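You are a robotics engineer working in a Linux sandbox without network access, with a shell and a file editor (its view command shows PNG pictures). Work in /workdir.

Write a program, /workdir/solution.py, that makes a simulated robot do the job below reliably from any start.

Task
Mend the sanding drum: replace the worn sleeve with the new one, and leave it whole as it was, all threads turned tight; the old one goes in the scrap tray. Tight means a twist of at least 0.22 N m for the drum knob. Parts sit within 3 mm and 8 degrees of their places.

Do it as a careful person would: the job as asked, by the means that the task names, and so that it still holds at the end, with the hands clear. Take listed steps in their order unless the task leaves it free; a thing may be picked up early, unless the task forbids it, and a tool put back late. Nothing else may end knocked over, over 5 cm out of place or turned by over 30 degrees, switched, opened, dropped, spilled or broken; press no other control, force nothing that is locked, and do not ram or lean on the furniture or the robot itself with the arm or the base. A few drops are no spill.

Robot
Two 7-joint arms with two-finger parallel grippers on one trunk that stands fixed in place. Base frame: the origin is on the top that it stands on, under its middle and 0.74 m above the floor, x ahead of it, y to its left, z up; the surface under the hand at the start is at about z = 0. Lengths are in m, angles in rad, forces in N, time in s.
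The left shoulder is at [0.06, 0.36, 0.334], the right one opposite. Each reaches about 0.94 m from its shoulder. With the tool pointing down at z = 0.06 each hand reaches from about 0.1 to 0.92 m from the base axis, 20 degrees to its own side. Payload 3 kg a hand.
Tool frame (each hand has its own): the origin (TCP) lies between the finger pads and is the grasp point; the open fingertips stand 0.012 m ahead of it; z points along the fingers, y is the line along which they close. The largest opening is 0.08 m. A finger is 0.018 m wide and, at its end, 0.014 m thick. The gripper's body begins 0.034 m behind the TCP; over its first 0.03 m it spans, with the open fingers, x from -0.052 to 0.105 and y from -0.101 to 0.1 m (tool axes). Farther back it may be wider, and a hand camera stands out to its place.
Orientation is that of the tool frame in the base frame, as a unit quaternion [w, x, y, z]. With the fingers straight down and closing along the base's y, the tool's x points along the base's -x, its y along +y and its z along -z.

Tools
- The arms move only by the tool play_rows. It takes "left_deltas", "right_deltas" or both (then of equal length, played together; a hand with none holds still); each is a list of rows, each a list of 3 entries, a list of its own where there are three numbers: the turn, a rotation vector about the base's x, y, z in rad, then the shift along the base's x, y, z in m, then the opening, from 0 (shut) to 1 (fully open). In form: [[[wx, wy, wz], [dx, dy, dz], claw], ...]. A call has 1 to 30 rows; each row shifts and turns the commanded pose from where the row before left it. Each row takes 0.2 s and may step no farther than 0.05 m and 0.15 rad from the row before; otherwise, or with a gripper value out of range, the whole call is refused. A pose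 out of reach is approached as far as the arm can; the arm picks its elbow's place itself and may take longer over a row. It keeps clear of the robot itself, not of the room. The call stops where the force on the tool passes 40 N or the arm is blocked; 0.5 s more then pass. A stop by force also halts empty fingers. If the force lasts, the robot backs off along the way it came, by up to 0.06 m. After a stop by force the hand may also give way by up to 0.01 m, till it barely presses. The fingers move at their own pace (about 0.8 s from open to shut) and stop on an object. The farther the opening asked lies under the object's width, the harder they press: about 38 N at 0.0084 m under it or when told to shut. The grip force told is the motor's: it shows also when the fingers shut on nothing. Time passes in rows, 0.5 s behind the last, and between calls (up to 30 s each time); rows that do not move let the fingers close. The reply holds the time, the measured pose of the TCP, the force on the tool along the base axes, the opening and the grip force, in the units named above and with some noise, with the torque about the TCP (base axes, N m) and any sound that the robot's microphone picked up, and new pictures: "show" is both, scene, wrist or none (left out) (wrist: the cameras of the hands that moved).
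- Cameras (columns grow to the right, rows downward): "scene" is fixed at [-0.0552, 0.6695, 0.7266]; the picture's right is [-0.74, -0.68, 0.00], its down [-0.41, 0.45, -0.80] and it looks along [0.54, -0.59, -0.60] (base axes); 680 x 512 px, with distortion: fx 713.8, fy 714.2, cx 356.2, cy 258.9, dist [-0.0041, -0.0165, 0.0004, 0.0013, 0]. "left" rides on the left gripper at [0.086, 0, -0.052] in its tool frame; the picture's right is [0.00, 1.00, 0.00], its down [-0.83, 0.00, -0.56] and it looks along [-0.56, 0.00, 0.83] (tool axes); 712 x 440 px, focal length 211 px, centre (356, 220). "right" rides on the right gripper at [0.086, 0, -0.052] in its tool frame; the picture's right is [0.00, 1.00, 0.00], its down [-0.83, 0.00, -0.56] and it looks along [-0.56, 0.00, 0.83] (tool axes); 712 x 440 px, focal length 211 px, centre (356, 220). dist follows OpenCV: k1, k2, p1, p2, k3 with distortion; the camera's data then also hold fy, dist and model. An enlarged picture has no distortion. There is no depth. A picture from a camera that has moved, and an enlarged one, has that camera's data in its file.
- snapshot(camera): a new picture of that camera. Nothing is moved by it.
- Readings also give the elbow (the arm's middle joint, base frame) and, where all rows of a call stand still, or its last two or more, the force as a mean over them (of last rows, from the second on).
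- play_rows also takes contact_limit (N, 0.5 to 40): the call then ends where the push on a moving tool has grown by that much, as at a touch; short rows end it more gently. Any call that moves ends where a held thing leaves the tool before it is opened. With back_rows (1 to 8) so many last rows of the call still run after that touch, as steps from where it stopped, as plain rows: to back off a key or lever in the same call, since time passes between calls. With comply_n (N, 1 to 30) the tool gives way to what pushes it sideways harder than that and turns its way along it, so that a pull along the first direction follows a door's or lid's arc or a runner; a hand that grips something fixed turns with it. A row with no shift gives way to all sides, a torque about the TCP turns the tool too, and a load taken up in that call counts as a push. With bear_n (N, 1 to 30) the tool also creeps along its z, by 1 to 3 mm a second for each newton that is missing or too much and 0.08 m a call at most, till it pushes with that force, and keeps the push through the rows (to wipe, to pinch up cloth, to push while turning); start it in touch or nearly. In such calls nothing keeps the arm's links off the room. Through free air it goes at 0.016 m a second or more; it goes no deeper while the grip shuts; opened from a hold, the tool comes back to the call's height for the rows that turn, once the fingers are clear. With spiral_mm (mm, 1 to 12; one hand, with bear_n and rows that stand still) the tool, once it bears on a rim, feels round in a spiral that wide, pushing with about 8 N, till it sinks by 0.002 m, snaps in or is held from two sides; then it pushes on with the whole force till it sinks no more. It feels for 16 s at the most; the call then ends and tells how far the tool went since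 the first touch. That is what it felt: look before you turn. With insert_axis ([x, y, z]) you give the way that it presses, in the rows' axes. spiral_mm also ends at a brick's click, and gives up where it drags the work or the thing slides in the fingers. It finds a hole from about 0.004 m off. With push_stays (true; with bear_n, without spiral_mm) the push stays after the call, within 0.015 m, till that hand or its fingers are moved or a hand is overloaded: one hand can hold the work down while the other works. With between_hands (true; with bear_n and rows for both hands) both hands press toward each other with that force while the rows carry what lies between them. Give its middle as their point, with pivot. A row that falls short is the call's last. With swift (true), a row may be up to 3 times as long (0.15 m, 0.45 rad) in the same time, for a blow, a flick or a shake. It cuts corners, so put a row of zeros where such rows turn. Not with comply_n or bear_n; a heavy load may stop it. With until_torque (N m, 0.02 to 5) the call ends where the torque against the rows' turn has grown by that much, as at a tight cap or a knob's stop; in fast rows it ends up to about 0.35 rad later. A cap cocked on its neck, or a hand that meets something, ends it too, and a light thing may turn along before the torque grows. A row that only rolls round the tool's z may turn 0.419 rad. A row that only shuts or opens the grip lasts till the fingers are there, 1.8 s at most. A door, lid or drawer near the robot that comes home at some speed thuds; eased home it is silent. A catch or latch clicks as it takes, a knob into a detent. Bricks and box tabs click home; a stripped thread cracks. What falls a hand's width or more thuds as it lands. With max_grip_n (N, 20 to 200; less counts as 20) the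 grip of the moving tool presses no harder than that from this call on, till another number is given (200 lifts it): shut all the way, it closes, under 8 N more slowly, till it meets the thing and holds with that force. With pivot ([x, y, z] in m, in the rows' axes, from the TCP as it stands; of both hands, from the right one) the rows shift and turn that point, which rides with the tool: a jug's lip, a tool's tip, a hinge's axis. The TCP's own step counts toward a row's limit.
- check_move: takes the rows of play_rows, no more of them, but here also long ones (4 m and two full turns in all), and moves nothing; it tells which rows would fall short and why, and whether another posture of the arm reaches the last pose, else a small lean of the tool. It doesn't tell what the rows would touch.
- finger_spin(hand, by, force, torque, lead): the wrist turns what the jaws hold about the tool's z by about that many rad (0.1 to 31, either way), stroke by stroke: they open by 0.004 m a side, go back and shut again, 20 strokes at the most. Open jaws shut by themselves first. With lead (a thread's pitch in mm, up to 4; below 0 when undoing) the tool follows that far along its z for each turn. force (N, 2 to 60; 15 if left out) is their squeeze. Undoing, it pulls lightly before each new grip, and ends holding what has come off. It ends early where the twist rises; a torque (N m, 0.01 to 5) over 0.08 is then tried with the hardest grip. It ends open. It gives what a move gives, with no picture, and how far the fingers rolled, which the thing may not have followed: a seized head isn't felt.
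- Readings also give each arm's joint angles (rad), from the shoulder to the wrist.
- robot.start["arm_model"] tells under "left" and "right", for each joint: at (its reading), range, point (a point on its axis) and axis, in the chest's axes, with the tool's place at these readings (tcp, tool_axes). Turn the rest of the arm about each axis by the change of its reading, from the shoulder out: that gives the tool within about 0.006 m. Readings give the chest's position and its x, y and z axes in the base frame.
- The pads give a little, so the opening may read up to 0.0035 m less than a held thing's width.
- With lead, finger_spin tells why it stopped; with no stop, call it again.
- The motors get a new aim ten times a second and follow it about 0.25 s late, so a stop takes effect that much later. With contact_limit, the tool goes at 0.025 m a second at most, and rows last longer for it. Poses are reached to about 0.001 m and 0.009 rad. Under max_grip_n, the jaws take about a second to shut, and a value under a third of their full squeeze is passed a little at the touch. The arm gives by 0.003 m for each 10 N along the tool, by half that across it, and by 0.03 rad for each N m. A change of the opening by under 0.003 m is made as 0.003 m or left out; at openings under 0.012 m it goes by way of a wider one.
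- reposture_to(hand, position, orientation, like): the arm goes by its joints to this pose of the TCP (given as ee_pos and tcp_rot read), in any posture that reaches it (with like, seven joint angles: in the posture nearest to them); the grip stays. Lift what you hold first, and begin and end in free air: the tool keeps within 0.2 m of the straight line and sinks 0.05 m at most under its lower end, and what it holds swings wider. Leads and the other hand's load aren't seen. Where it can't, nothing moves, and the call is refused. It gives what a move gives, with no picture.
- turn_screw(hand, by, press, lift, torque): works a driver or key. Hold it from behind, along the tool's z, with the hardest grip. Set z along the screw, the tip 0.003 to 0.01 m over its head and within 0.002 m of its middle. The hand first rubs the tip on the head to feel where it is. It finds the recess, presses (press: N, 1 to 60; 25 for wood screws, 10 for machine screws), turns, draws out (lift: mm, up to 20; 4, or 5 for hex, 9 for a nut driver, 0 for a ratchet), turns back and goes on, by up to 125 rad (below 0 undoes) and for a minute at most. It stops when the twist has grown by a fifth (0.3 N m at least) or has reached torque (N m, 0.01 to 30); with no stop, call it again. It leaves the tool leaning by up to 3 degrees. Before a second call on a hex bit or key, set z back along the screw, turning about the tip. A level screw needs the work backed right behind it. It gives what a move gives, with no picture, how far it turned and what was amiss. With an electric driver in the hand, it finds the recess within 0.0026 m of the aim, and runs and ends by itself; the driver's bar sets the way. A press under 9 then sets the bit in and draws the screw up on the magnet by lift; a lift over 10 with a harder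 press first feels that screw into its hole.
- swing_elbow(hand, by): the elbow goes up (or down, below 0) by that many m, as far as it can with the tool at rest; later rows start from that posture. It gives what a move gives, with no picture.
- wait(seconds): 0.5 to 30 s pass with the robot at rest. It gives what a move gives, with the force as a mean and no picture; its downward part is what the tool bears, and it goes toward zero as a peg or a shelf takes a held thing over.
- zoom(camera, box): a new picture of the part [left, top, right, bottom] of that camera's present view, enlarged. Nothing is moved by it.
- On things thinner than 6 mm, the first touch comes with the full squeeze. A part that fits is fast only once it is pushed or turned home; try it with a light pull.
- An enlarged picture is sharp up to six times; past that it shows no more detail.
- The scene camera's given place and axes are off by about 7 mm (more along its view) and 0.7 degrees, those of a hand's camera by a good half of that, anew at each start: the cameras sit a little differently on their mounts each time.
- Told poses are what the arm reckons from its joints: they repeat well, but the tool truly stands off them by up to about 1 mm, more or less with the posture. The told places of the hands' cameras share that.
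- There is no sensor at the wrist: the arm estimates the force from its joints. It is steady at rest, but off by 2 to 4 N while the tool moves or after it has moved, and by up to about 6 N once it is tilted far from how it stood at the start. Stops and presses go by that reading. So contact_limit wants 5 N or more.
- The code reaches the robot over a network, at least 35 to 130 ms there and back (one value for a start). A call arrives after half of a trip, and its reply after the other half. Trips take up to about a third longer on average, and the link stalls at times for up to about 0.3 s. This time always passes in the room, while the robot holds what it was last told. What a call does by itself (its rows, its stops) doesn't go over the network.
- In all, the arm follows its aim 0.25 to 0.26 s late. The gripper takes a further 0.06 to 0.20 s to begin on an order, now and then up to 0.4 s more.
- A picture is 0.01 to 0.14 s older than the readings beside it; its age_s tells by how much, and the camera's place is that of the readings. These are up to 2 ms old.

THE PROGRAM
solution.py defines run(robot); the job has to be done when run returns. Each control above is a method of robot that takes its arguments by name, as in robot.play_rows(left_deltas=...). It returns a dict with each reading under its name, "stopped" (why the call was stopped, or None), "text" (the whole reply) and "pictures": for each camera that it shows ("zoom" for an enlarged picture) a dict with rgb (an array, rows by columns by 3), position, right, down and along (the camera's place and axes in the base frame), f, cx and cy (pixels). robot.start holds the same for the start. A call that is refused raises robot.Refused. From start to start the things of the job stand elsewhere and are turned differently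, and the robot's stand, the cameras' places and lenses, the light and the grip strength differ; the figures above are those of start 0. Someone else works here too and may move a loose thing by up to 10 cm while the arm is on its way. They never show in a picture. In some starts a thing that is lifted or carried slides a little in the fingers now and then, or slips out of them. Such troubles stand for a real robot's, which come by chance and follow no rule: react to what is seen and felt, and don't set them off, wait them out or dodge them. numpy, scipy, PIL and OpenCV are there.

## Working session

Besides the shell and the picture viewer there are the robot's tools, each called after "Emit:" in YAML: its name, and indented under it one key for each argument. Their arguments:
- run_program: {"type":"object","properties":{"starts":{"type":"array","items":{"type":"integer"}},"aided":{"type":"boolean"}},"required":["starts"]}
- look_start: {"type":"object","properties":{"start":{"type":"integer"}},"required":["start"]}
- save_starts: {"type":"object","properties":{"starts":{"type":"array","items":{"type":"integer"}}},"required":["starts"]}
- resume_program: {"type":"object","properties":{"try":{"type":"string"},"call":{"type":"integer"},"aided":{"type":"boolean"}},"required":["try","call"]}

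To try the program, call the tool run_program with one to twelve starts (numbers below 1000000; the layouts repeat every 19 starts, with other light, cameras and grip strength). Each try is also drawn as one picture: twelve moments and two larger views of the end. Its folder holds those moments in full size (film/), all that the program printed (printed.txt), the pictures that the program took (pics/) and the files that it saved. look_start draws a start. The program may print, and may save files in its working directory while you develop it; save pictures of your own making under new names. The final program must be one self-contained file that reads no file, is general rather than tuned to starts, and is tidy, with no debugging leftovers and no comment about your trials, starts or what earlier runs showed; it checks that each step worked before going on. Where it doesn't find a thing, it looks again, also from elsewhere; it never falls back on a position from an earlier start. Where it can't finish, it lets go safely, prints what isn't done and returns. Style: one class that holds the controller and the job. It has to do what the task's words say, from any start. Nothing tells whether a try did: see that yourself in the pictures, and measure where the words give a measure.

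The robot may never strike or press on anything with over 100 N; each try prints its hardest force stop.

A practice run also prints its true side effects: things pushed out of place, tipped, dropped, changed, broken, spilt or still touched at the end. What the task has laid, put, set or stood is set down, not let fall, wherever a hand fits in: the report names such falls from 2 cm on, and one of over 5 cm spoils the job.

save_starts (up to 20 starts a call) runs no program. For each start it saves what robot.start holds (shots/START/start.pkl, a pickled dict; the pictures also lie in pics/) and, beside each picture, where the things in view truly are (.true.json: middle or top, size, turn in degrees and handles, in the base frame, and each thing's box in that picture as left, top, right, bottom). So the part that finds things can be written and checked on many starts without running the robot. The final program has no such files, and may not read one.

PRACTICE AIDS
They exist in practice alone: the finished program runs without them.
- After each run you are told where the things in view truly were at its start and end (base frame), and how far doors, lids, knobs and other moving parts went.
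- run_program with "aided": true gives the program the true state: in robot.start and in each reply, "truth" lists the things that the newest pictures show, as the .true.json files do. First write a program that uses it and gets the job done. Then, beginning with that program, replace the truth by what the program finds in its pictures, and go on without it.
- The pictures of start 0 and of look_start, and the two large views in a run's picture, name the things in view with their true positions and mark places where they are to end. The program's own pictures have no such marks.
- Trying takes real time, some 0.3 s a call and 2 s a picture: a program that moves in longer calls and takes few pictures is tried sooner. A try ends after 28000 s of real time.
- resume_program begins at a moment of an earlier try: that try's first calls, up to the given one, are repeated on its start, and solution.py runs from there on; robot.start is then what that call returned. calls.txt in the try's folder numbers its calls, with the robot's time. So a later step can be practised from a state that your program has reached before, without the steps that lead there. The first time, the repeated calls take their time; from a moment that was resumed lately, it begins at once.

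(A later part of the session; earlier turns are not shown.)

```bash
cd /workdir && wc -l dev/main.py && sed -n 1,420p dev/main.py
```

```text
1127 dev/main.py
"""Mend a sanding drum: swap its worn sleeve for the new one and screw it together again.

Poses are 4x4 matrices in the base frame. A part's pose lies at its middle, with z along its axis.
"""
from functools import partial
from itertools import product
from types import SimpleNamespace

import cv2
import numpy as np
from scipy.optimize import least_squares
from scipy.spatial import cKDTree
from scipy.spatial.transform import Rotation

X, Y, Z = np.eye(3)
DOWN = np.diag([-1.0, 1.0, -1.0])
SIDE = {'left': 1, 'right': -1}
KNOB, DISC, WORN, NEW, SPINDLE = 'knob', 'clamp disc', 'worn sleeve', 'new sleeve', 'spindle'
LEAFLET, BASE, TRAY, BOARD = 'leaflet', 'drum base', 'scrap tray', 'spares board'
DRUM, TABLE = 'drum', 'table'

# prisms: (radius, depth of six lobes, low z, high z, radius of a ring on the end faces)
# seat: height of the middle on the drum; perches: (offset, height, tilt) at which it may get caught there
# grasp: z of the grasp point; squeeze: most grip force
# rests: (tilt at rest, greatest tilt from which it falls there); hue: least share of its own colour
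SLEEVE = dict(prisms=[(0.021, 0, -0.038, 0.038, 0.0193)], seat=0.09, grasp=0.031, squeeze=20,
              perches=[(0, 0.163, 0), (0.01, 0.159, 0.25), (0.022, 0.154, 0.55)], rests=[(0, 0.2), (np.pi / 2, np.pi)])
PARTS = {
    KNOB: SimpleNamespace(prisms=[(0.0171, 0.0028, 0.0045, 0.0185, 0.007), (0.009, 0, -0.0185, 0.0045, 0.004)],
                          seat=0.1545, perches=[(0, 0.1685, 0)], grasp=0.0115, squeeze=200, hue=0.3,
                          rests=[(0, 0.12), (1.25, 1.85), (np.pi, np.pi)]),
    DISC: SimpleNamespace(prisms=[(0.0217, 0, -0.004, 0.004, 0.0048)], seat=0.132, grasp=0.0092, squeeze=200, hue=0.45,
                          perches=[(0, 0.149, 0), (0.008, 0.148, 0.5), (0.012, 0.148, 1), (0.016, 0.149, 1.55)],
                          rests=[(0, 0.9), (np.pi / 2, np.pi / 2)]),
    WORN: SimpleNamespace(hue=0.33, **SLEEVE),
    NEW: SimpleNamespace(hue=0.05, **SLEEVE),
    SPINDLE: SimpleNamespace(prisms=[(0.004, 0, 0.025, 0.0495, 0.003), (0.019, 0, -0.048, 0.025, 0.0173)],
                             seat=0.1, perches=[], hue=0.4, rests=[]),
}
# Length, width and height; of the leaflet, the strip along its foot.
FIXTURES = {LEAFLET: (0.45, 0.04, 0), BASE: (0.17, 0.11, 0.012), TRAY: (0.15, 0.12, 0.035), BOARD: (0.16, 0.16, 0.009)}
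TRAY_FLOOR = 0.004
STUD_TOP = 0.15
PITCH_MM = 1.25
TIGHT = 0.35        # twist given to the knob, N m
OPENING = 0.058     # between the open fingers
HOVER = 0.06        # height over a grasp from which the part is looked at
HEADROOM = 0.28     # greatest height of the TCP
BARRED = 100        # cost of a pose that can't be taken
ROUNDS = 16         # most goes at one step of the job
MAYBE, LIKELY, SURE = 0.5, 0.6, 0.7     # shares of a part's outline that show
SCALE = 4000        # pixels per metre in a close-up
CELL = 0.004        # cell size of the map of the table


def first(entry):
    return entry[0]


def unit(vector):
    return vector / np.maximum(np.linalg.norm(vector, axis=-1, keepdims=True), 1e-12)


def wrap(angle):
    return (angle + np.pi) % (2 * np.pi) - np.pi


def turn(vector):
    return Rotation.from_rotvec(vector).as_matrix()


def angles(rotation):
    return Rotation.from_matrix(rotation).as_rotvec()


def frame(position, rotation=np.eye(3)):
    pose = np.zeros(np.broadcast_shapes(np.shape(position)[:-1], rotation.shape[:-2]) + (4, 4))
    pose[..., :3, :3], pose[..., :3, 3], pose[..., 3, 3] = rotation, position, 1
    return pose


def apply(pose, points):
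    """Points moved by the pose; with several poses, by each of them."""
    if np.ndim(points) == 1:
        return pose[..., :3, :3] @ points + pose[..., :3, 3]
    return points @ np.swapaxes(pose[..., :3, :3], -1, -2) + pose[..., None, :3, 3]


def raised(pose, height):
    return frame(Z * height) @ pose


def tilt(pose):
    return np.arccos(np.clip(pose[..., 2, 2], -1, 1))


def yaw(tool):
    return np.arctan2(-tool[..., 0, 1], tool[..., 1, 1])


def righting(axis):
    """The shortest turn that takes the axis to the vertical."""
    return turn(unit(np.cross(axis, Z) + 1e-9 * X) * np.arccos(np.clip(axis[2], -1, 1)))


def headings(count, start=0.0):
    return turn(np.outer(start + np.arange(count) * 2 * np.pi / count, Z))


def attitudes(turns, leans):
    """Tool orientations: pointing down, leant about its y by each lean, then turned by each turn."""
    return (turns[:, None] @ turn(np.outer(leans, Y)) @ DOWN).reshape(-1, 3, 3)


def grid(xs, ys, zs):
    return np.array(list(product(xs, ys, zs)), float)


def balls(points, radius):
    return np.c_[points, np.full(len(points), radius)]


MAP = np.stack(np.meshgrid(np.arange(-0.1, 0.76, CELL), np.arange(-0.7, 0.7, CELL), 0, indexing='ij'), -1)[:, :, 0]
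# The open hand as balls in the tool frame: fingertips, which may graze, fingers, body, camera and wrist.
HAND = np.vstack([
    balls(grid((-0.009, 0.009), (-0.043, -0.029, 0.029, 0.043), [0.012]), -0.002),
    balls(grid((-0.009, 0.009), (-0.045, -0.03, 0.03, 0.045), (0, -0.012)), 0.001),
    balls(grid((-0.009, 0.009), (-0.056, 0.056), [-0.024]), 0.001),
    balls(grid(np.linspace(-0.052, 0.035, 4), np.linspace(-0.1, 0.1, 9), (-0.034, -0.07, -0.105)), 0.002),
    balls(grid((0.07, 0.105), (-0.04, 0, 0.04), (-0.034, -0.08)), 0.002),
    balls(grid([0], [0], (-0.14, -0.2, -0.25)), 0.055),
])


class DrumMender:
    """Controller and job. A step that goes wrong raises RuntimeError and is taken up again."""

    def __init__(self, robot):
        self.robot = robot
        self.now = dict(robot.start)
        self.arms = robot.start['arm_model']
        self.random = np.random.default_rng(0)
        self.hand = 'right'
        self.claw = {hand: 1.0 for hand in SIDE}
        self.camera = {hand: self.as_view(robot.start['pictures'][hand], np.linalg.inv(self.tool(hand)))
                       for hand in SIDE}
        self.mount = {hand: np.eye(4) for hand in SIDE}     # correction of each camera's place
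        self.wood = {}                                      # colour of the table in each camera
        self.fixtures = {}
        self.parts = {}                                     # poses of the parts that lie at a known place
        self.held = None
        self.hold = None                                    # pose of the held part in the tool frame
        self.setbacks = 0
        self.failed = {hand: [] for hand in SIDE}           # tool poses that went wrong in this step

    # ------------------------------------------------------------------ readings and arm model

    def call(self, control, **arguments):
        reply = getattr(self.robot, control)(**arguments)
        self.now.update(reply)
        return reply

    def tool(self, hand=None):
        hand = hand or self.hand
        rotation = Rotation.from_quat(np.roll(self.now[hand + '_tcp_rot'], -1)).as_matrix()
        return frame(self.now[hand + '_ee_pos'], rotation)

    def width(self):
        return self.now[self.hand + '_grip_width']

    def shoulder(self, hand):
        return np.add(self.arms[hand]['point'][0], self.now['chest position'])[:2]

    def chain(self, hand, joints):
        """Joint points, joint axes and tool pose for each row of joint angles."""
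        arm = self.arms[hand]
        pose = frame(np.tile(self.now['chest position'], (len(joints), 1)))
        points, axes = [], []
        for point, axis, angle in zip(np.array(arm['point']), unit(np.array(arm['axis'])), (joints - arm['at']).T):
            points.append(apply(pose, point))
            axes.append(pose[:, :3, :3] @ axis)
            rotation = turn(np.outer(angle, axis))
            pose = pose @ frame(point - rotation @ point, rotation)
        return np.stack(points, 1), np.stack(axes, 1), pose @ frame(arm['tcp'], np.transpose(arm['tool_axes']))

    def solve(self, hand, tools, joints=None):
        """Joint angles for the tool poses, elbow up and upper arm unrolled, and whether each is reached."""
        low, high = np.transpose(self.arms[hand]['range'])
        if joints is None:
            bearing = np.angle((apply(tools, -0.2 * Z)[:, :2] - self.shoulder(hand)) @ [1, 1j])
            middle = (low[6] + high[6]) / 2
            joints = np.tile([0, -0.2, 0, 2.3, 0, 1.0, 0], (len(tools), 1))
            joints[:, 0] = -SIDE[hand] * bearing
            joints[:, 6] = middle + wrap(SIDE[hand] * (yaw(tools) - bearing) - middle)
        for _ in range(16):
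            points, axes, at = self.chain(hand, joints)
            miss = np.c_[tools[:, :3, 3] - at[:, :3, 3],
                         0.3 * angles(tools[:, :3, :3] @ np.swapaxes(at[:, :3, :3], 1, 2))]
            slope = np.dstack([np.cross(axes, at[:, None, :3, 3] - points), 0.3 * axes])
            slope[:, 2] = 0
            damped = np.swapaxes(slope, 1, 2) @ slope + 1e-4 * np.eye(6)
            step = (slope @ np.linalg.solve(damped, miss[..., None]))[..., 0]
            joints = np.clip(joints + step / np.maximum(1, np.abs(step).max(1, keepdims=True) / 0.4), low, high)
        return joints, np.linalg.norm(miss, axis=1) < 0.002

    # ------------------------------------------------------------------ room to move

    def leaflet_face(self):
        """Frame at the middle of the leaflet's foot: y out of its face, z up along it."""
        return self.fixtures[LEAFLET] @ frame(Y * FIXTURES[LEAFLET][1] / 2, turn(X * np.pi / 6))

    def obstacles(self, hand):
        """Blocks and cylinders, as (pose, half sizes, whether round)."""
        other = 'left' if hand == 'right' else 'right'
        found = [(frame([*self.shoulder(side), 0]), (0.112, 0.112, 0.42), True) for side in SIDE]
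        found += [(np.eye(4), (0.07, 0.07, 0.11), True), (np.eye(4), (0.045, 0.045, 1), True),
                  (frame([*self.shoulder(other), 0.5]), (0.155, 0.155, 0.24), True)]
        if hand == self.hand:       # else the other hand makes way first
            found.append((frame(apply(self.tool(other), -0.14 * Z)), (0.13, 0.13, 0.16), True))
        for name, pose in self.fixtures.items():
            length, width, height = FIXTURES[name]
            if name == LEAFLET:
                found.append((self.leaflet_face() @ frame([0, -0.1, 0.153]), (length / 2, 0.1, 0.153), False))
                found.append((frame(X * (pose[0, 3] + 1.18)), (1, 2, 2), False))
            elif name == TRAY:
                for side in (-0.5, 0.5):
                    found.append((pose @ frame(X * side * length), (0.004, width / 2, height), False))
                    found.append((pose @ frame(Y * side * width), (length / 2, 0.004, height), False))
            else:
                found.append((pose, (length / 2, width / 2, height), False))
        for name, pose in self.parts.items():
            for radius, lobe, low, high, _ in PARTS[name].prisms:
                half = (radius + lobe, radius + lobe, (high - low) / 2)
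                found.append((pose @ frame(Z * (low + high) / 2), half, True))
        return found

    def gaps(self, hand, points):
        """Distances of the points from each obstacle, along a new first axis."""
        gaps = []
        for pose, half, is_round in self.obstacles(hand):
            x, y, z = np.moveaxis(np.abs(apply(np.linalg.inv(pose), points)), -1, 0)
            if is_round:
                x, y = np.hypot(x, y), 0 * y
            over = np.stack([x - half[0], y - half[1], z - half[2]])
            gaps.append(np.linalg.norm(np.maximum(over, 0), axis=0) + np.minimum(over.max(axis=0), 0))
        return np.array(gaps)

    @staticmethod
    def rims(name):
        """Points round the edges of the part, in its own frame."""
        return np.vstack([headings(24)[:, :, 0] * (radius + lobe / 2) + Z * z
                          for radius, lobe, low, high, _ in PARTS[name].prisms for z in (low, high)])

    def size(self, name):
        return np.linalg.norm(self.rims(name), axis=1).max()

    def foot(self, name, pose):
        """How far the part reaches below its middle."""
        return -np.min(self.rims(name) @ pose[2, :3])

    def rate(self, hand, tools, seeds=None, laden=False, margin=0.1):
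        """Cost of each tool pose, by how near it comes to obstacles and joint limits; and its joint angles."""
        joints, reached = self.solve(hand, tools, seeds)
        low, high = np.transpose(self.arms[hand]['range'])
        slack = np.min([*(joints - low).T, *(high - joints).T, joints[:, 3] - 0.35], axis=0)
        fair = reached & (slack > margin) & (tools[:, 2, 3] < HEADROOM + 0.001)
        costs = np.full(len(tools), 10.0 * BARRED)
        if fair.any():
            body = np.vstack([HAND, balls(apply(self.hold, self.rims(self.held)[::2]), 0.002)]) if laden else HAND
            links = self.chain(hand, joints[fair])[0]
            forearm = links[:, 5:6] + (links[:, 3:4] - links[:, 5:6]) * [[0], [0.3]]
            points = np.hstack([apply(tools[fair], body[:, :3]), forearm])
            gaps = np.vstack([self.gaps(hand, points), points[None, ..., 2]]) - np.r_[body[:, 3], 0.065, 0.065]
            gaps = gaps.min(axis=2)
            nearness = np.exp(-np.maximum(gaps, 0) / 0.01).sum(axis=0) + np.exp(-np.maximum(slack[fair], 0) / 0.2)
            costs[fair] = 2 * nearness + 12 * np.clip(0.35 - joints[fair, 5], 0, 0.4) + BARRED * (gaps.min(axis=0) < 0)
        for pose in self.failed[hand]:
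            near = np.linalg.norm(tools[:, :2, 3] - pose[:2, 3], axis=1) < 0.05
            costs += 5 * (near & (np.sum(tools[:, :3, :3] * pose[:3, :3], axis=(1, 2)) > 2.8))
        return costs, joints

    def rate_descent(self, hand, tools, height):
        """Like rate, for poses that are entered from that height above."""
        costs, joints = self.rate(hand, tools)
        for share in (0.5, 1):
            fair = costs < BARRED
            if fair.any():
                higher = self.rate(hand, raised(tools[fair], share * height), joints[fair])[0]
                costs[fair] = np.maximum(costs[fair], higher)
        costs += 1.5 * (np.pi - tilt(tools)) ** 2 + 4 * np.abs(tools[:, 2, 1])
        return costs + self.whim(0.4, len(tools)), joints

    def whim(self, amount, count=None):
        """Random cost that grows with each setback, so that what failed is tried another way."""
        return self.random.uniform(0, amount * self.setbacks, count)

    # ------------------------------------------------------------------ moving

    def play(self, rows, **options):
        """Play (turn, shift) rows with the working hand; tells whether they were stopped."""
        rows = [[list(map(float, spin)), list(map(float, shift)), self.claw[self.hand]] for spin, shift in rows]
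        return self.after_move(self.call('play_rows', **{self.hand + '_deltas': rows}, **options))

    def after_move(self, reply):
        stopped = reply['stopped'] or ''
        if self.held and (self.width() < 0.012 or 'left the tool' in stopped):
            name, self.held = self.held, None
            self.grip(OPENING)
            raise RuntimeError(f'the {name} slipped out of the fingers')
        return bool(stopped)

    def move(self, goal, touch=None):
        """Go straight to the pose. With touch (N) it stops at that push, and tells whether it did."""
        start = self.tool()
        spin, shift = angles(goal[:3, :3] @ start[:3, :3].T), goal[:3, 3] - start[:3, 3]
        count = int(max(np.linalg.norm(shift) / (0.004 if touch else 0.02), np.linalg.norm(spin) / 0.1))
        count = min(count + 1, 30)
        stopped = self.play([(spin / count, shift / count)] * count, **({'contact_limit': touch} if touch else {}))
        if not (stopped and touch) and np.linalg.norm(self.tool()[:3, 3] - goal[:3, 3]) > 0.008:
            raise self.failure(goal, 'the hand did not get where it was sent')
        return stopped

    def failure(self, pose, reason):
        self.failed[self.hand].append(pose)
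        return RuntimeError(reason)

    def settle(self, goal, touch=None):
        """Like move, but corrects what the arm falls short."""
        for _ in range(5):
            miss = np.linalg.inv(goal) @ self.tool()
            if np.linalg.norm(miss[:3, 3]) < 0.0007 and np.linalg.norm(angles(miss[:3, :3])) < 0.01:
                break
            if self.move(goal, touch):
                return True
        return False

    def grip(self, opening, **options):
        self.claw[self.hand] = opening / 0.08
        self.play([(0 * Z, 0 * Z)] * 2, **options)

    def sweep(self, goal, share):
        """Level track, tool orientations and joint angles toward the goal, the wrist well out from the shoulder."""
        hand = self.hand
        joints = (1 - share) * self.now[hand + '_joint angles'] + share * self.solve(hand, goal[None])[0]
        rotations = self.chain(hand, joints)[2][:, :3, :3]
        rotations[-1] = goal[:3, :3]
        here, there = (apply(pose, -0.2 * Z)[:2] - self.shoulder(hand) for pose in (self.tool(), goal))
        wrist = here + share * (there - here)
        reach = np.linalg.norm(wrist, axis=1, keepdims=True)
        wrist *= np.maximum(1, min(0.35, *reach[[0, -1], 0]) / reach)
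        return self.shoulder(hand) + wrist + 0.2 * rotations[:, :2, 2], rotations, joints

    def route(self, goal):
        """Poses and joint angles of the best clear way to over the goal, bowed out or in if need be."""
        share = np.linspace(0, 1, 41)[:, None]
        track, rotations, seeds = self.sweep(goal, share)
        for bow in (0, 0.05, -0.05, 0.1):
            options = []
            for least in np.linspace(0.12, HEADROOM, 7):
                heights = np.linspace(*np.clip([self.tool()[2, 3], goal[2, 3]], least, HEADROOM), len(track))
                path = frame(np.c_[track, heights] + X * bow * np.sin(np.pi * share), rotations)
                costs, joints = self.rate(self.hand, path, seeds, laden=bool(self.held), margin=-1)
                cramped = np.argmin(costs[:10] >= BARRED)       # a cramped start is left at the greatest height
                price = 40 - 50 * least if cramped else (8 if self.held else 2) * least
                options.append((costs[cramped:].max() + price + self.whim(0.2), path, joints))
            cost, path, joints = min(options, key=first)
            if cost < BARRED:
                return path, joints
        raise self.failure(goal, 'there is no clear way')

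    def travel(self, goal):
        """Go up as far as clears everything, across and down."""
        path, joints = self.route(goal)
        if abs(path[0, 2, 3] - self.tool()[2, 3]) > 0.003:
            self.move(raised(self.tool(), path[0, 2, 3] - self.tool()[2, 3]))
        length = np.linalg.norm(np.diff(path[:, :3, 3], axis=0), axis=1).sum()
        change = np.abs(joints[-1] - joints[0])
        if length < 0.12 and change[2] < 0.15 and change.max() < 0.5:
            if goal[2, 3] < path[-1, 2, 3] - 0.003:
                self.move(path[-1])
        else:
            count = int(max(length / 0.16, change[2] / 0.25, change[4] / 0.6)) + 1
            for leg in np.array_split(np.arange(1, len(path)), count):
                self.follow(path[leg], joints[leg[-1]])
        self.move(goal)

    def follow(self, path, joints):
        """Go by the joints to the end of the path or, where that is refused, along it."""
        orientation = np.roll(Rotation.from_matrix(path[-1, :3, :3]).as_quat(), 1)
        try:
            reply = self.call('reposture_to', hand=self.hand, position=path[-1, :3, 3].tolist(),
                              orientation=orientation.tolist(), like=joints.tolist())
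        except self.robot.Refused:
            for pose in path[::-5][::-1]:
                self.move(pose)
        else:
            if self.after_move(reply):
                raise self.failure(path[-1], 'the arm was stopped on its way')

    def go_to_best(self, tools, prices):
        costs = self.rate(self.hand, tools, laden=bool(self.held))[0] + prices + self.whim(0.2, len(tools))
        if costs.min() >= BARRED:
            raise RuntimeError('the hand has no room there')
        self.travel(tools[costs.argmin()])

    def go_look(self, target, offset, heading=None):
        """Go where the target lies at that offset in the tool frame, turned to the heading if there is room."""
        heading = yaw(self.tool()) if heading is None else heading
        rotations = attitudes(headings(24, heading), np.arange(-0.6, 0.61, 0.2))
        tools = frame(target - rotations @ offset, rotations)
        self.go_to_best(tools, 4 * (np.pi - tilt(tools)) + 0.6 * np.abs(wrap(yaw(tools) - heading)))

    def rest(self):
        """Take the working hand out to its own side."""
        x, y = self.shoulder(self.hand)
        self.go_to_best(frame([x + 0.19, y + 0.28 * SIDE[self.hand], 0.26], attitudes(headings(12), [0])), 0)

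    def use(self, hand):
        if hand != self.hand:
            self.rest()
```

```bash
cd /workdir && sed -n 420,800p dev/main.py
```

```text
            self.rest()
            self.hand = hand

    # ------------------------------------------------------------------ pictures

    @staticmethod
    def as_view(picture, shift):
        """A picture with the place and projection matrix of its camera, moved by shift."""
        f = picture['f']
        lens = np.array([[f, 0, picture['cx'] - 0.5], [0, f, picture['cy'] - 0.5], [0, 0, 1]])
        axes = np.array([picture['right'], picture['down'], picture['along']])
        return SimpleNamespace(rgb=np.asarray(picture['rgb'], np.float32), lens=lens @ axes @ shift[:3, :3].T,
                               eye=apply(shift, np.array(picture['position'])))

    def picture(self, box=None):
        """A new view from the working hand's camera: the whole, or the box enlarged."""
        if box is None:
            picture = self.call('snapshot', camera=self.hand)['pictures'][self.hand]
        else:
            picture = self.call('zoom', camera=self.hand, box=box)['pictures']['zoom']
        return self.as_view(picture, self.tool() @ self.mount[self.hand] @ np.linalg.inv(self.tool()))

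    @staticmethod
    def project(view, points):
        rays = (points - view.eye) @ view.lens.T
        return rays[..., :2] / np.maximum(rays[..., 2:], 1e-3)

    @staticmethod
    def tint(rgb, blur=0.7, floor=8):
        """Log ratios of red and of blue to green, and log brightness."""
        red, green, blue = np.moveaxis(np.log(cv2.GaussianBlur(rgb, (0, 0), blur) + floor), -1, 0)
        return np.stack([red - green, blue - green, green], -1)

    def coloured(self, name, view):
        """Which pixels have the thing's colour, judged against the wood of the table."""
        red, blue, light = np.moveaxis(self.tint(view.rgb) - self.wood[self.hand], -1, 0)
        green, slate = (red < -0.42) & (blue < 0.15), (red < -0.27) & (blue > 0.33) & (light < 0.3)
        grey = (red < -0.06) & (blue > 0.12) & ~green & ~slate
        orange = (red > 0.2) & (red + 0.6 * blue < 0.33) | (blue < -0.2) & (light > 0)     # yellower in full light
        return {KNOB: orange, DISC: grey & (light > -0.55), WORN: (np.abs(red) < 0.14) & (np.abs(blue) < 0.25),
                NEW: red + 0.6 * blue > 0.33, SPINDLE: light < -0.5, LEAFLET: grey | orange,
                BASE: grey & (light < 0.1), TRAY: green, BOARD: slate}[name]

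    def close_up(self, target, radius):
        """Zoom in on a ball round the target; None if that is out of the picture."""
        camera, middle = self.camera[self.hand], apply(np.linalg.inv(self.tool()), target)
        size = camera.rgb.shape[1::-1]
        spot = self.project(camera, middle)
        if np.any(spot < 15) or np.any(spot + 15 > size):
            return None
        rim = self.project(camera, middle + radius * headings(12)[:, 0] @ righting(unit(middle - camera.eye)))
        box = np.clip([rim.min(axis=0) - 4, rim.max(axis=0) + 4], 0, size)
        return self.face(self.picture(box.astype(int).ravel().tolist()), target, radius)

    def face(self, view, target, radius):
        """Warp a view to look straight at the target, and index its edges by place and direction."""
        along = unit(target - view.eye)
        right = unit(np.cross(view.lens[1], along))
        f, half = SCALE * np.linalg.norm(target - view.eye), int(radius * SCALE)
        lens = np.array([[f, 0, half], [0, f, half], [0, 0, 1]]) @ [right, np.cross(along, right), along]
        rgb = cv2.warpPerspective(view.rgb, lens @ np.linalg.inv(view.lens), (2 * half, 2 * half),
                                  borderMode=cv2.BORDER_REPLICATE)
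        tint = self.tint(rgb, blur=1.2, floor=25)
        du, dv = (cv2.Sobel(tint, cv2.CV_32F, i, 1 - i) * [150, 150, 200] for i in (1, 0))
        v, u = np.nonzero(cv2.Canny(du.astype(np.int16), dv.astype(np.int16), 10, 20, L2gradient=True))
        course = 8 * np.exp(1j * np.angle(-np.sum((du[v, u] + 1j * dv[v, u]) ** 2, axis=1)))
        edges = np.vstack([np.c_[u, v, course.real, course.imag], [-99, -99, 0, 0]])
        return SimpleNamespace(rgb=rgb, lens=lens, eye=view.eye, edges=cKDTree(edges))

    @staticmethod
    def outline(name, eye):
        """Points and directions of the part's edges that show from the eye, all in the part's frame."""
        angle = np.linspace(0, 2 * np.pi, 120, endpoint=False)
        outward = np.c_[np.cos(angle), np.sin(angle), 0 * angle]
        pieces = []
        for radius, lobe, low, high, ring in PARTS[name].prisms:
            wall = outward * (radius + lobe * np.cos(6 * angle))[:, None]
            along = unit(np.roll(wall, -1, 0) - np.roll(wall, 1, 0))
            front = np.sum(np.cross(along, Z) * (eye - wall), axis=1) > 0
            for z, shows in ((high, eye[2] > high), (low, eye[2] < low)):
                pieces.append(np.c_[wall + Z * z, along][front | shows][::1 + int(0.02 / radius)])
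                if shows:
                    pieces.append(np.c_[outward * ring + Z * z, np.cross(Z, outward)][::1 + int(0.03 / ring)])
            for point in wall[front != np.roll(front, 1)]:
                pieces += [np.r_[point + Z * z, Z][None] for z in np.arange(low + 0.001, high, 0.002)]
        points, tangents = np.hsplit(np.vstack(pieces), 2)
        rays = points[:, None] + unit(eye - points)[:, None] * np.arange(0.001, 0.08, 0.002)[:, None]
        distance, bearing = np.hypot(rays[..., 0], rays[..., 1]), np.arctan2(rays[..., 1], rays[..., 0])
        hidden = np.zeros(len(points), bool)
        for radius, lobe, low, high, _ in PARTS[name].prisms:
            inside = distance < radius + lobe * np.cos(6 * bearing) - 0.0003
            hidden |= np.any(inside & (rays[..., 2] > low) & (rays[..., 2] < high), axis=1)
        return points[~hidden], tangents[~hidden]

    def fit(self, view, name, guess, shift, lean):
        """Score (0 to 1) and pose, near the guess, at which the part's outline lies best on the view's edges."""
        spread = np.r_[shift, shift, min(shift, 0.004), lean, lean, 0.3 * (name == KNOB)]

        def posed(steps):
            steps = steps * spread
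            rotations = guess[:3, :3] @ turn(steps[:, 3:] * (X + Y)) @ turn(steps[:, 3:] * Z)
            return frame(guess[:3, 3] + steps[:, :3], rotations)

        def pixels(steps, points):
            return self.project(view, apply(posed(steps), points))

        def visible(steps):
            return self.outline(name, apply(np.linalg.inv(posed(steps)[0]), view.eye))

        def match(steps, points, tangents, reach):
            at = pixels(steps, points)
            along = unit(pixels(steps, points + 1e-4 * tangents) - at) @ [1, 1j]
            key = np.dstack([at, 8 * (along ** 2).real, 8 * (along ** 2).imag])
            gap, index = view.edges.query(key, distance_upper_bound=3 * reach)
            normal = np.dstack([-along.imag, along.real])
            miss = np.sum((view.edges.data[index % view.edges.n, :2] - at) * normal, axis=2)
            return np.exp(-0.5 * (gap / reach) ** 2), miss, normal

        def best(steps, weight, count):
            return steps[np.argsort(0.004 * np.sum(steps ** 2, axis=1) - weight.mean(axis=1))[:count]]

        steps = self.random.normal(size=(1500, 6)) * np.linspace(0, 1.3, 1500)[:, None]
        points, tangents = visible(steps[:1])
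        few = 1 + len(points) // 50
        steps = best(steps, match(steps, points[::few], tangents[::few], 7)[0], 30)
        for reach, count in zip((10, 7, 7, 5, 4, 3, 3, 2.5, 2.5, 2.5), (30, 30, 20, 12, 8, 4, 2, 1, 1, 1)):
            weight, miss, normal = match(steps, points, tangents, reach)
            at = pixels(steps, points)
            slope = np.dstack([np.sum((pixels(steps + nudge, points) - at) * normal, axis=2) / 0.01
                               for nudge in 0.01 * np.eye(6)])
            weighted = np.swapaxes(slope * weight[..., None], 1, 2)
            pull = weighted @ miss[..., None] - 10 * steps[..., None]
            steps = steps + np.linalg.solve(weighted @ slope + 10 * np.eye(6), pull)[..., 0]
            steps = best(steps, match(steps, points, tangents, reach)[0], count)
            if count <= 4:
                points, tangents = visible(steps[:1])
        area = np.zeros(view.rgb.shape[:2], np.uint8)
        cv2.fillConvexPoly(area, cv2.convexHull(pixels(steps, points)[0].astype(np.int32)), 1)
        own_colour = np.sum(self.coloured(name, view) * area) > PARTS[name].hue * area.sum()
        tracked_tube = name in (WORN, NEW) and (name == self.held or name in self.parts)    # may be seen end on
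        return match(steps, points, tangents, 2.5)[0].mean() * (own_colour or tracked_tube), posed(steps)[0]

    def best_fit(self, name, guesses, shift, lean):
        """Zoom in on where the part is guessed to be; score and pose of the best fit there."""
        view = self.close_up(guesses[0][:3, 3], self.size(name) + 0.004 + 3 * shift)
        if view is None:
            return 0, None
        fits = [self.fit(view, name, guess, shift, lean) for guess in guesses]
        for wider in (1, 2):
            score, pose = max(fits, key=first)
            if score < SURE:
                fits.append(self.fit(view, name, pose if wider == 1 else guesses[0], 0.004 * wider, 0.1))
        return max(fits, key=first)

    def sight(self, name, guess, shift=0.004, lean=0.05, least=LIKELY):
        """The part's pose near the guess, or None if it isn't there."""
        score, pose = self.best_fit(name, [guess], shift, lean)
        return pose if score > least else None

    # ------------------------------------------------------------------ the map of the table

    def on_map(self, view, image, height):
        """The image as it falls on a level plane; NaN where the view doesn't reach."""
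        u, v = np.moveaxis(self.project(view, MAP + Z * height).astype(np.float32), -1, 0)
        return cv2.remap(image.astype(np.float32), u, v, cv2.INTER_NEAREST, borderValue=(np.nan,) * 3)

    def printed(self, view):
        """Map cells at which the view shows the leaflet, whose pictures are not the things themselves."""
        if LEAFLET not in self.fixtures:
            return np.zeros(MAP.shape[:2], bool)
        to_face = np.linalg.inv(self.leaflet_face())
        eye, cells = apply(to_face, view.eye), apply(to_face, MAP)
        hit = eye + (cells - eye) * eye[1] / np.maximum(eye[1] - cells[..., 1:2], 1e-6)
        return (cells[..., 1] < 0) & (np.abs(hit[..., 0]) < 0.225) & (hit[..., 2] < 0.32)

    @staticmethod
    def contrast(marks, length, width, heading, band=0.016, open_back=False):
        """For each map cell: how much fuller of marks a rectangle's border is there than the band round it."""
        count = int((np.hypot(length, width) / 2 + band) / CELL)
        span = np.arange(-count, count + 1) * CELL
        x, y = np.meshgrid(span, span, indexing='ij')
        local = (x + 1j * y) * np.exp(-1j * heading)
        along, across = np.abs(local.real) - length / 2, np.abs(local.imag) - width / 2
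        out = np.maximum(along, across)
        border, ring = (out <= 0) & (out > -1.5 * band), (out > 0) & (out <= band)
        ends, sides = ring & (along > across), ring & (along <= across) & ~(open_back & (local.imag < 0))
        kernel = border / border.sum() - (ends / ends.sum() + sides / sides.sum()) / 2
        return cv2.filter2D(marks, -1, kernel, borderType=cv2.BORDER_REPLICATE)

    def map_fixtures(self, views, names=FIXTURES):
        """Note where each fixture is that the views show well; tells which ones those were."""
        seen = []
        for name in names:
            length, width, height = FIXTURES[name]
            layers = np.array([self.on_map(view, self.coloured(name, view), 0.75 * height) for view in views])
            if name != LEAFLET:
                layers[[self.printed(view) for view in views] & np.isfinite(layers)] = 0
            marks = (np.nansum(layers, axis=0) + 0.005) / (np.isfinite(layers).sum(axis=0) + 0.01)
            near = np.linalg.norm(MAP - self.fixtures[name][:3, 3], axis=2) < 0.16 if name in self.fixtures else 1
            found = []
            for heading in np.radians(np.arange(60, 121, 3) if name == LEAFLET else np.arange(0, 180, 5)):
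                score = self.contrast(marks, length, width, heading, open_back=name == LEAFLET) * near
                cell = np.unravel_index(score.argmax(), score.shape)
                found.append((score[cell], frame(MAP[cell], turn(Z * heading))))
            score, pose = max(found, key=first)
            if score > (0.6 if name in self.fixtures else 0.4):
                self.fixtures[name] = pose
                seen.append(name)
        return seen

    def blobs(self, name, view):
        """The likeliest places of a loose part in the view."""
        marks = self.coloured(name, view).astype(np.float32)
        if name == WORN:
            light = self.tint(view.rgb, blur=0.5)[..., 2].copy()
            rough = cv2.blur(np.abs(light - cv2.medianBlur(light, 5)), (5, 5))
            marks *= np.clip(rough / 0.04, 0, 1) ** 2
        marks = np.nan_to_num(self.on_map(view, marks, 0.02)) * ~self.printed(view)
        score = self.contrast(marks, 0.04, 0.04, 0, band=0.03)
        weights = marks / np.linalg.norm(MAP - view.eye, axis=2) ** 3 + 1e-9
        for _ in range(3):
            if score.max() < 0.15:
                return
            point = MAP[np.unravel_index(score.argmax(), score.shape)]
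            for _ in range(3):
                near = np.linalg.norm(MAP - point, axis=2) < 1.6 * self.size(name)
                point = np.average(MAP[near], axis=0, weights=weights[near])
                score[near] = 0
            yield point + Z * 0.02

    def fit_on_table(self, name, eye, point, lies):
        """Best fit of a part that lies at one of these tilts where the line of sight through the point comes down."""
        guesses = []
        for lie in lies:
            for rotation in headings(10 if np.sin(lie) > 0.1 else 1) @ turn(Y * lie):
                height = self.foot(name, rotation) + 0.004
                guesses.append(frame(eye + (point - eye) * (height - eye[2]) / (point[2] - eye[2]), rotation))
        return self.best_fit(name, guesses, 0.008, 0.15)

    # ------------------------------------------------------------------ finding parts

    @staticmethod
    def on_drum(pose):
        return pose[2, 3] > 0.075

    def seated(self, name):
        return abs(self.parts[name][2, 3] - PARTS[name].seat) < 0.01

    def note(self, name, pose):
        """Remember where a part is. What sits on the drum moves together."""
        if name != KNOB and pose[2, 2] < -0.5:
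            pose = pose @ frame(0 * Z, DOWN)
        if tilt(pose) < 0.07:
            pose = frame(pose[:3, 3], righting(pose[:3, 2]) @ pose[:3, :3])
        self.parts[name] = raised(pose, max(0, self.foot(name, pose) - pose[2, 3]))
        if self.on_drum(pose) and tilt(pose) < 0.07:
            self.parts.setdefault(SPINDLE, frame(Z * PARTS[SPINDLE].seat))
            for other in filter(self.on_drum, self.parts.values()):
                other[:2, 3] = pose[:2, 3]

    def see(self, name):
        """Look at a part where it is thought to be, and return its pose."""
        pose = self.sight(name, self.parts[name])
        if pose is None:
            error = self.failure(self.tool(), f'the {name} was not where it was expected')
            self.search(name)
            raise error
        self.note(name, pose)
        return self.parts[name]

    def search_drum(self, name, heading):
        """Look whether the part sits on the drum, home or perched higher up, wherever that now stands."""
        self.go_look(self.fixtures[BASE][:3, 3], [0.02, 0, 0.27], heading)
        self.map_fixtures([self.picture()], [BASE])
        self.go_look(self.fixtures[BASE][:3, 3] + Z * STUD_TOP, [0.06 if self.held else 0.02, 0, 0.1], heading)
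        base = self.fixtures[BASE]
        home = [raised(base, PARTS[name].seat + lift) for lift in (0, 0.007)]
        perched = [base @ frame(0 * Z, way) @ frame([offset, 0, height], turn(Y * lean))
                   for offset, height, lean in PARTS[name].perches for way in headings(10 if lean else 1)]
        fits = [self.best_fit(name, guesses, 0.008, 0.1) for guesses in (home, perched) if guesses]
        score, pose = max(fits, key=first)
        return pose if score > (SURE + LIKELY) / 2 else None

    def search_table(self, name, target, heading):
        """Look whether the part lies anywhere in view from over the target; a second view must agree."""
        self.go_look(np.array([*target, 0]), [-0.03, 0, 0.26], heading)
        view, heading = self.picture(), yaw(self.tool())
        self.map_fixtures([view], [BASE, TRAY, BOARD])
        points, rests = list(self.blobs(name, view)), [lie for lie, _ in PARTS[name].rests]
        fits = [self.fit_on_table(name, view.eye, point, rests) for point in points]
        if all(score < SURE for score, _ in fits):
            propped = np.arange(0.4, rests[-1] - 0.2, 0.4)
            fits = [max(fit, self.fit_on_table(name, view.eye, point, propped), key=first)
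                    for fit, point in zip(fits, points) if fit[0]]
        for score, pose in sorted(fits, key=first, reverse=True):
            if score > MAYBE and self.off_spindle(pose) > 0.03:
                self.go_look(pose[:3, 3], [0, 0, 0.19], heading + 1.5 * self.random.choice([-1, 1]))
                pose = self.sight(name, pose, 0.005, 0.1, least=SURE)
                if pose is not None and pose[2, 3] - self.foot(name, pose) < 0.025:
                    return pose
        return None

    def off_spindle(self, pose):
        return np.linalg.norm(pose[:2, 3] - self.parts.get(SPINDLE, self.fixtures[BASE])[:2, 3])

    def search(self, name):
        """Look for a part from one place after another, beginning near the hand."""
        away = int(self.off_spindle(self.parts.pop(name, self.tool())) > 0.04)
        here, drum = self.tool()[:2, 3], self.fixtures[BASE][:2, 3]
        looks = [partial(self.search_drum, name, heading) for heading in (0, 1.3, -1.3)]
        if PARTS[name].rests:
            places = [(here, 0), (here, 1.5), (here, -1.5), (drum + [0.1, 0.3], 0.5), (drum + [0.1, -0.3], -0.5),
                      (drum - [0.15, 0], 2.2), (drum - [0.15, 0], -2.2)]
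            table = [partial(self.search_table, name, *place) for place in places]
            looks = table[:away] + looks[:1] + table[away:3] + looks[1:] + table[3:]
        for look in looks:
            try:
                pose = look()
            except (RuntimeError, self.robot.Refused):
                continue
            if pose is not None:
                return self.note(name, pose)
        raise RuntimeError(f'the {name} is nowhere to be seen')

    def calibrate(self):
        """Find how the working hand's camera truly sits, from the bearings of the mounted knob."""
        hand, face = self.hand, Z * PARTS[KNOB].prisms[0][3]
        top = np.r_[self.parts[KNOB][:2, 3], PARTS[KNOB].seat] + face
        bearing = np.angle((top[:2] - self.shoulder(hand)) @ [1, 1j])
        self.mount[hand] = np.eye(4)
        to_tool, seen = [], []
        for heading, offset in ((-1.3, (0.08, 0, 0.09)), (-1.3, (0, 0, 0.045)), (0, (0.05, 0.07, 0.08)),
                                (0, (0.08, 0, 0.05)), (1.3, (0.05, -0.07, 0.08)), (1.3, (0, 0, 0.045))):
            self.go_look(top, offset, bearing + heading)
            pose = self.sight(KNOB, self.parts[KNOB], shift=0.006)
            if pose is None:
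                raise RuntimeError('the knob went out of sight')
            to_tool.append(np.linalg.inv(self.tool()))
            seen.append(apply(to_tool[-1] @ pose, face))
        to_tool, seen, eye = np.array(to_tool), np.array(seen), self.camera[hand].eye

        def mount(values):
            return frame(eye + values[:3], turn(values[3:6])) @ frame(-eye)

        def misses(values):
            rays = unit(seen - eye) @ mount(values)[:3, :3].T
            aside = np.cross(rays, apply(to_tool, top + np.r_[values[6:], 0]) - eye - values[:3])
            return np.r_[aside.ravel() / 0.0002, values[:3] / 0.005, values[3:6] / 0.008]

        result = least_squares(misses, np.zeros(8), x_scale=0.001)
        if np.abs(result.fun).max() > 6:
            raise RuntimeError('the views of the knob do not agree')
        self.mount[hand] = mount(result.x)
        self.see(KNOB)

    # ------------------------------------------------------------------ planning

    def grasps(self, name, leans):
        """Tool poses that take the part, and the part's pose in each with the grasped end up."""
        pose = self.parts[name]
        lying, by_hub = abs(pose[2, 2]) < 0.6, name == KNOB and tilt(pose) > 2
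        if abs(pose[2, 2]) < 0.995:
            rolls = turn(np.outer((0, -0.25, 0.25) if lying else [0], pose[:3, 2]))
            turns = np.vstack(rolls[:, None] @ headings(12 if name == KNOB else 2, np.arctan2(pose[1, 2], pose[0, 2])))
        else:
            turns = headings(24, yaw(pose))
        rotations = attitudes(turns, leans)
        tools, holds = [], []
        for end in [pose] if name == KNOB else [pose, pose @ frame(0 * Z, DOWN)]:
            ahead = rotations[by_hub | (rotations[:, :, 2] @ end[:3, 2] < 0.35)]
            tools.append(frame(apply(end, (-Z if by_hub else Z) * PARTS[name].grasp) + Z * 0.005 * lying, ahead))
            tips = apply(tools[-1], HAND[:8, :3])[..., 2].min(axis=1, initial=1)
            tools[-1][:, 2, 3] += np.maximum(pose[2, 3] - self.foot(name, pose) + 0.001 - tips, 0)
            holds.append(np.linalg.inv(tools[-1]) @ end)
        return np.vstack(tools), np.vstack(holds)

    @staticmethod
    def unsteadiness(name, holds):
        """How likely the part is to shift as the fingers shut: 0 where they meet it squarely."""
        closing = holds[:, 1, :3]
        on_lobes = np.cos(3 * np.arctan2(closing[:, 1], closing[:, 0])) ** 2 * (name == KNOB)
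```

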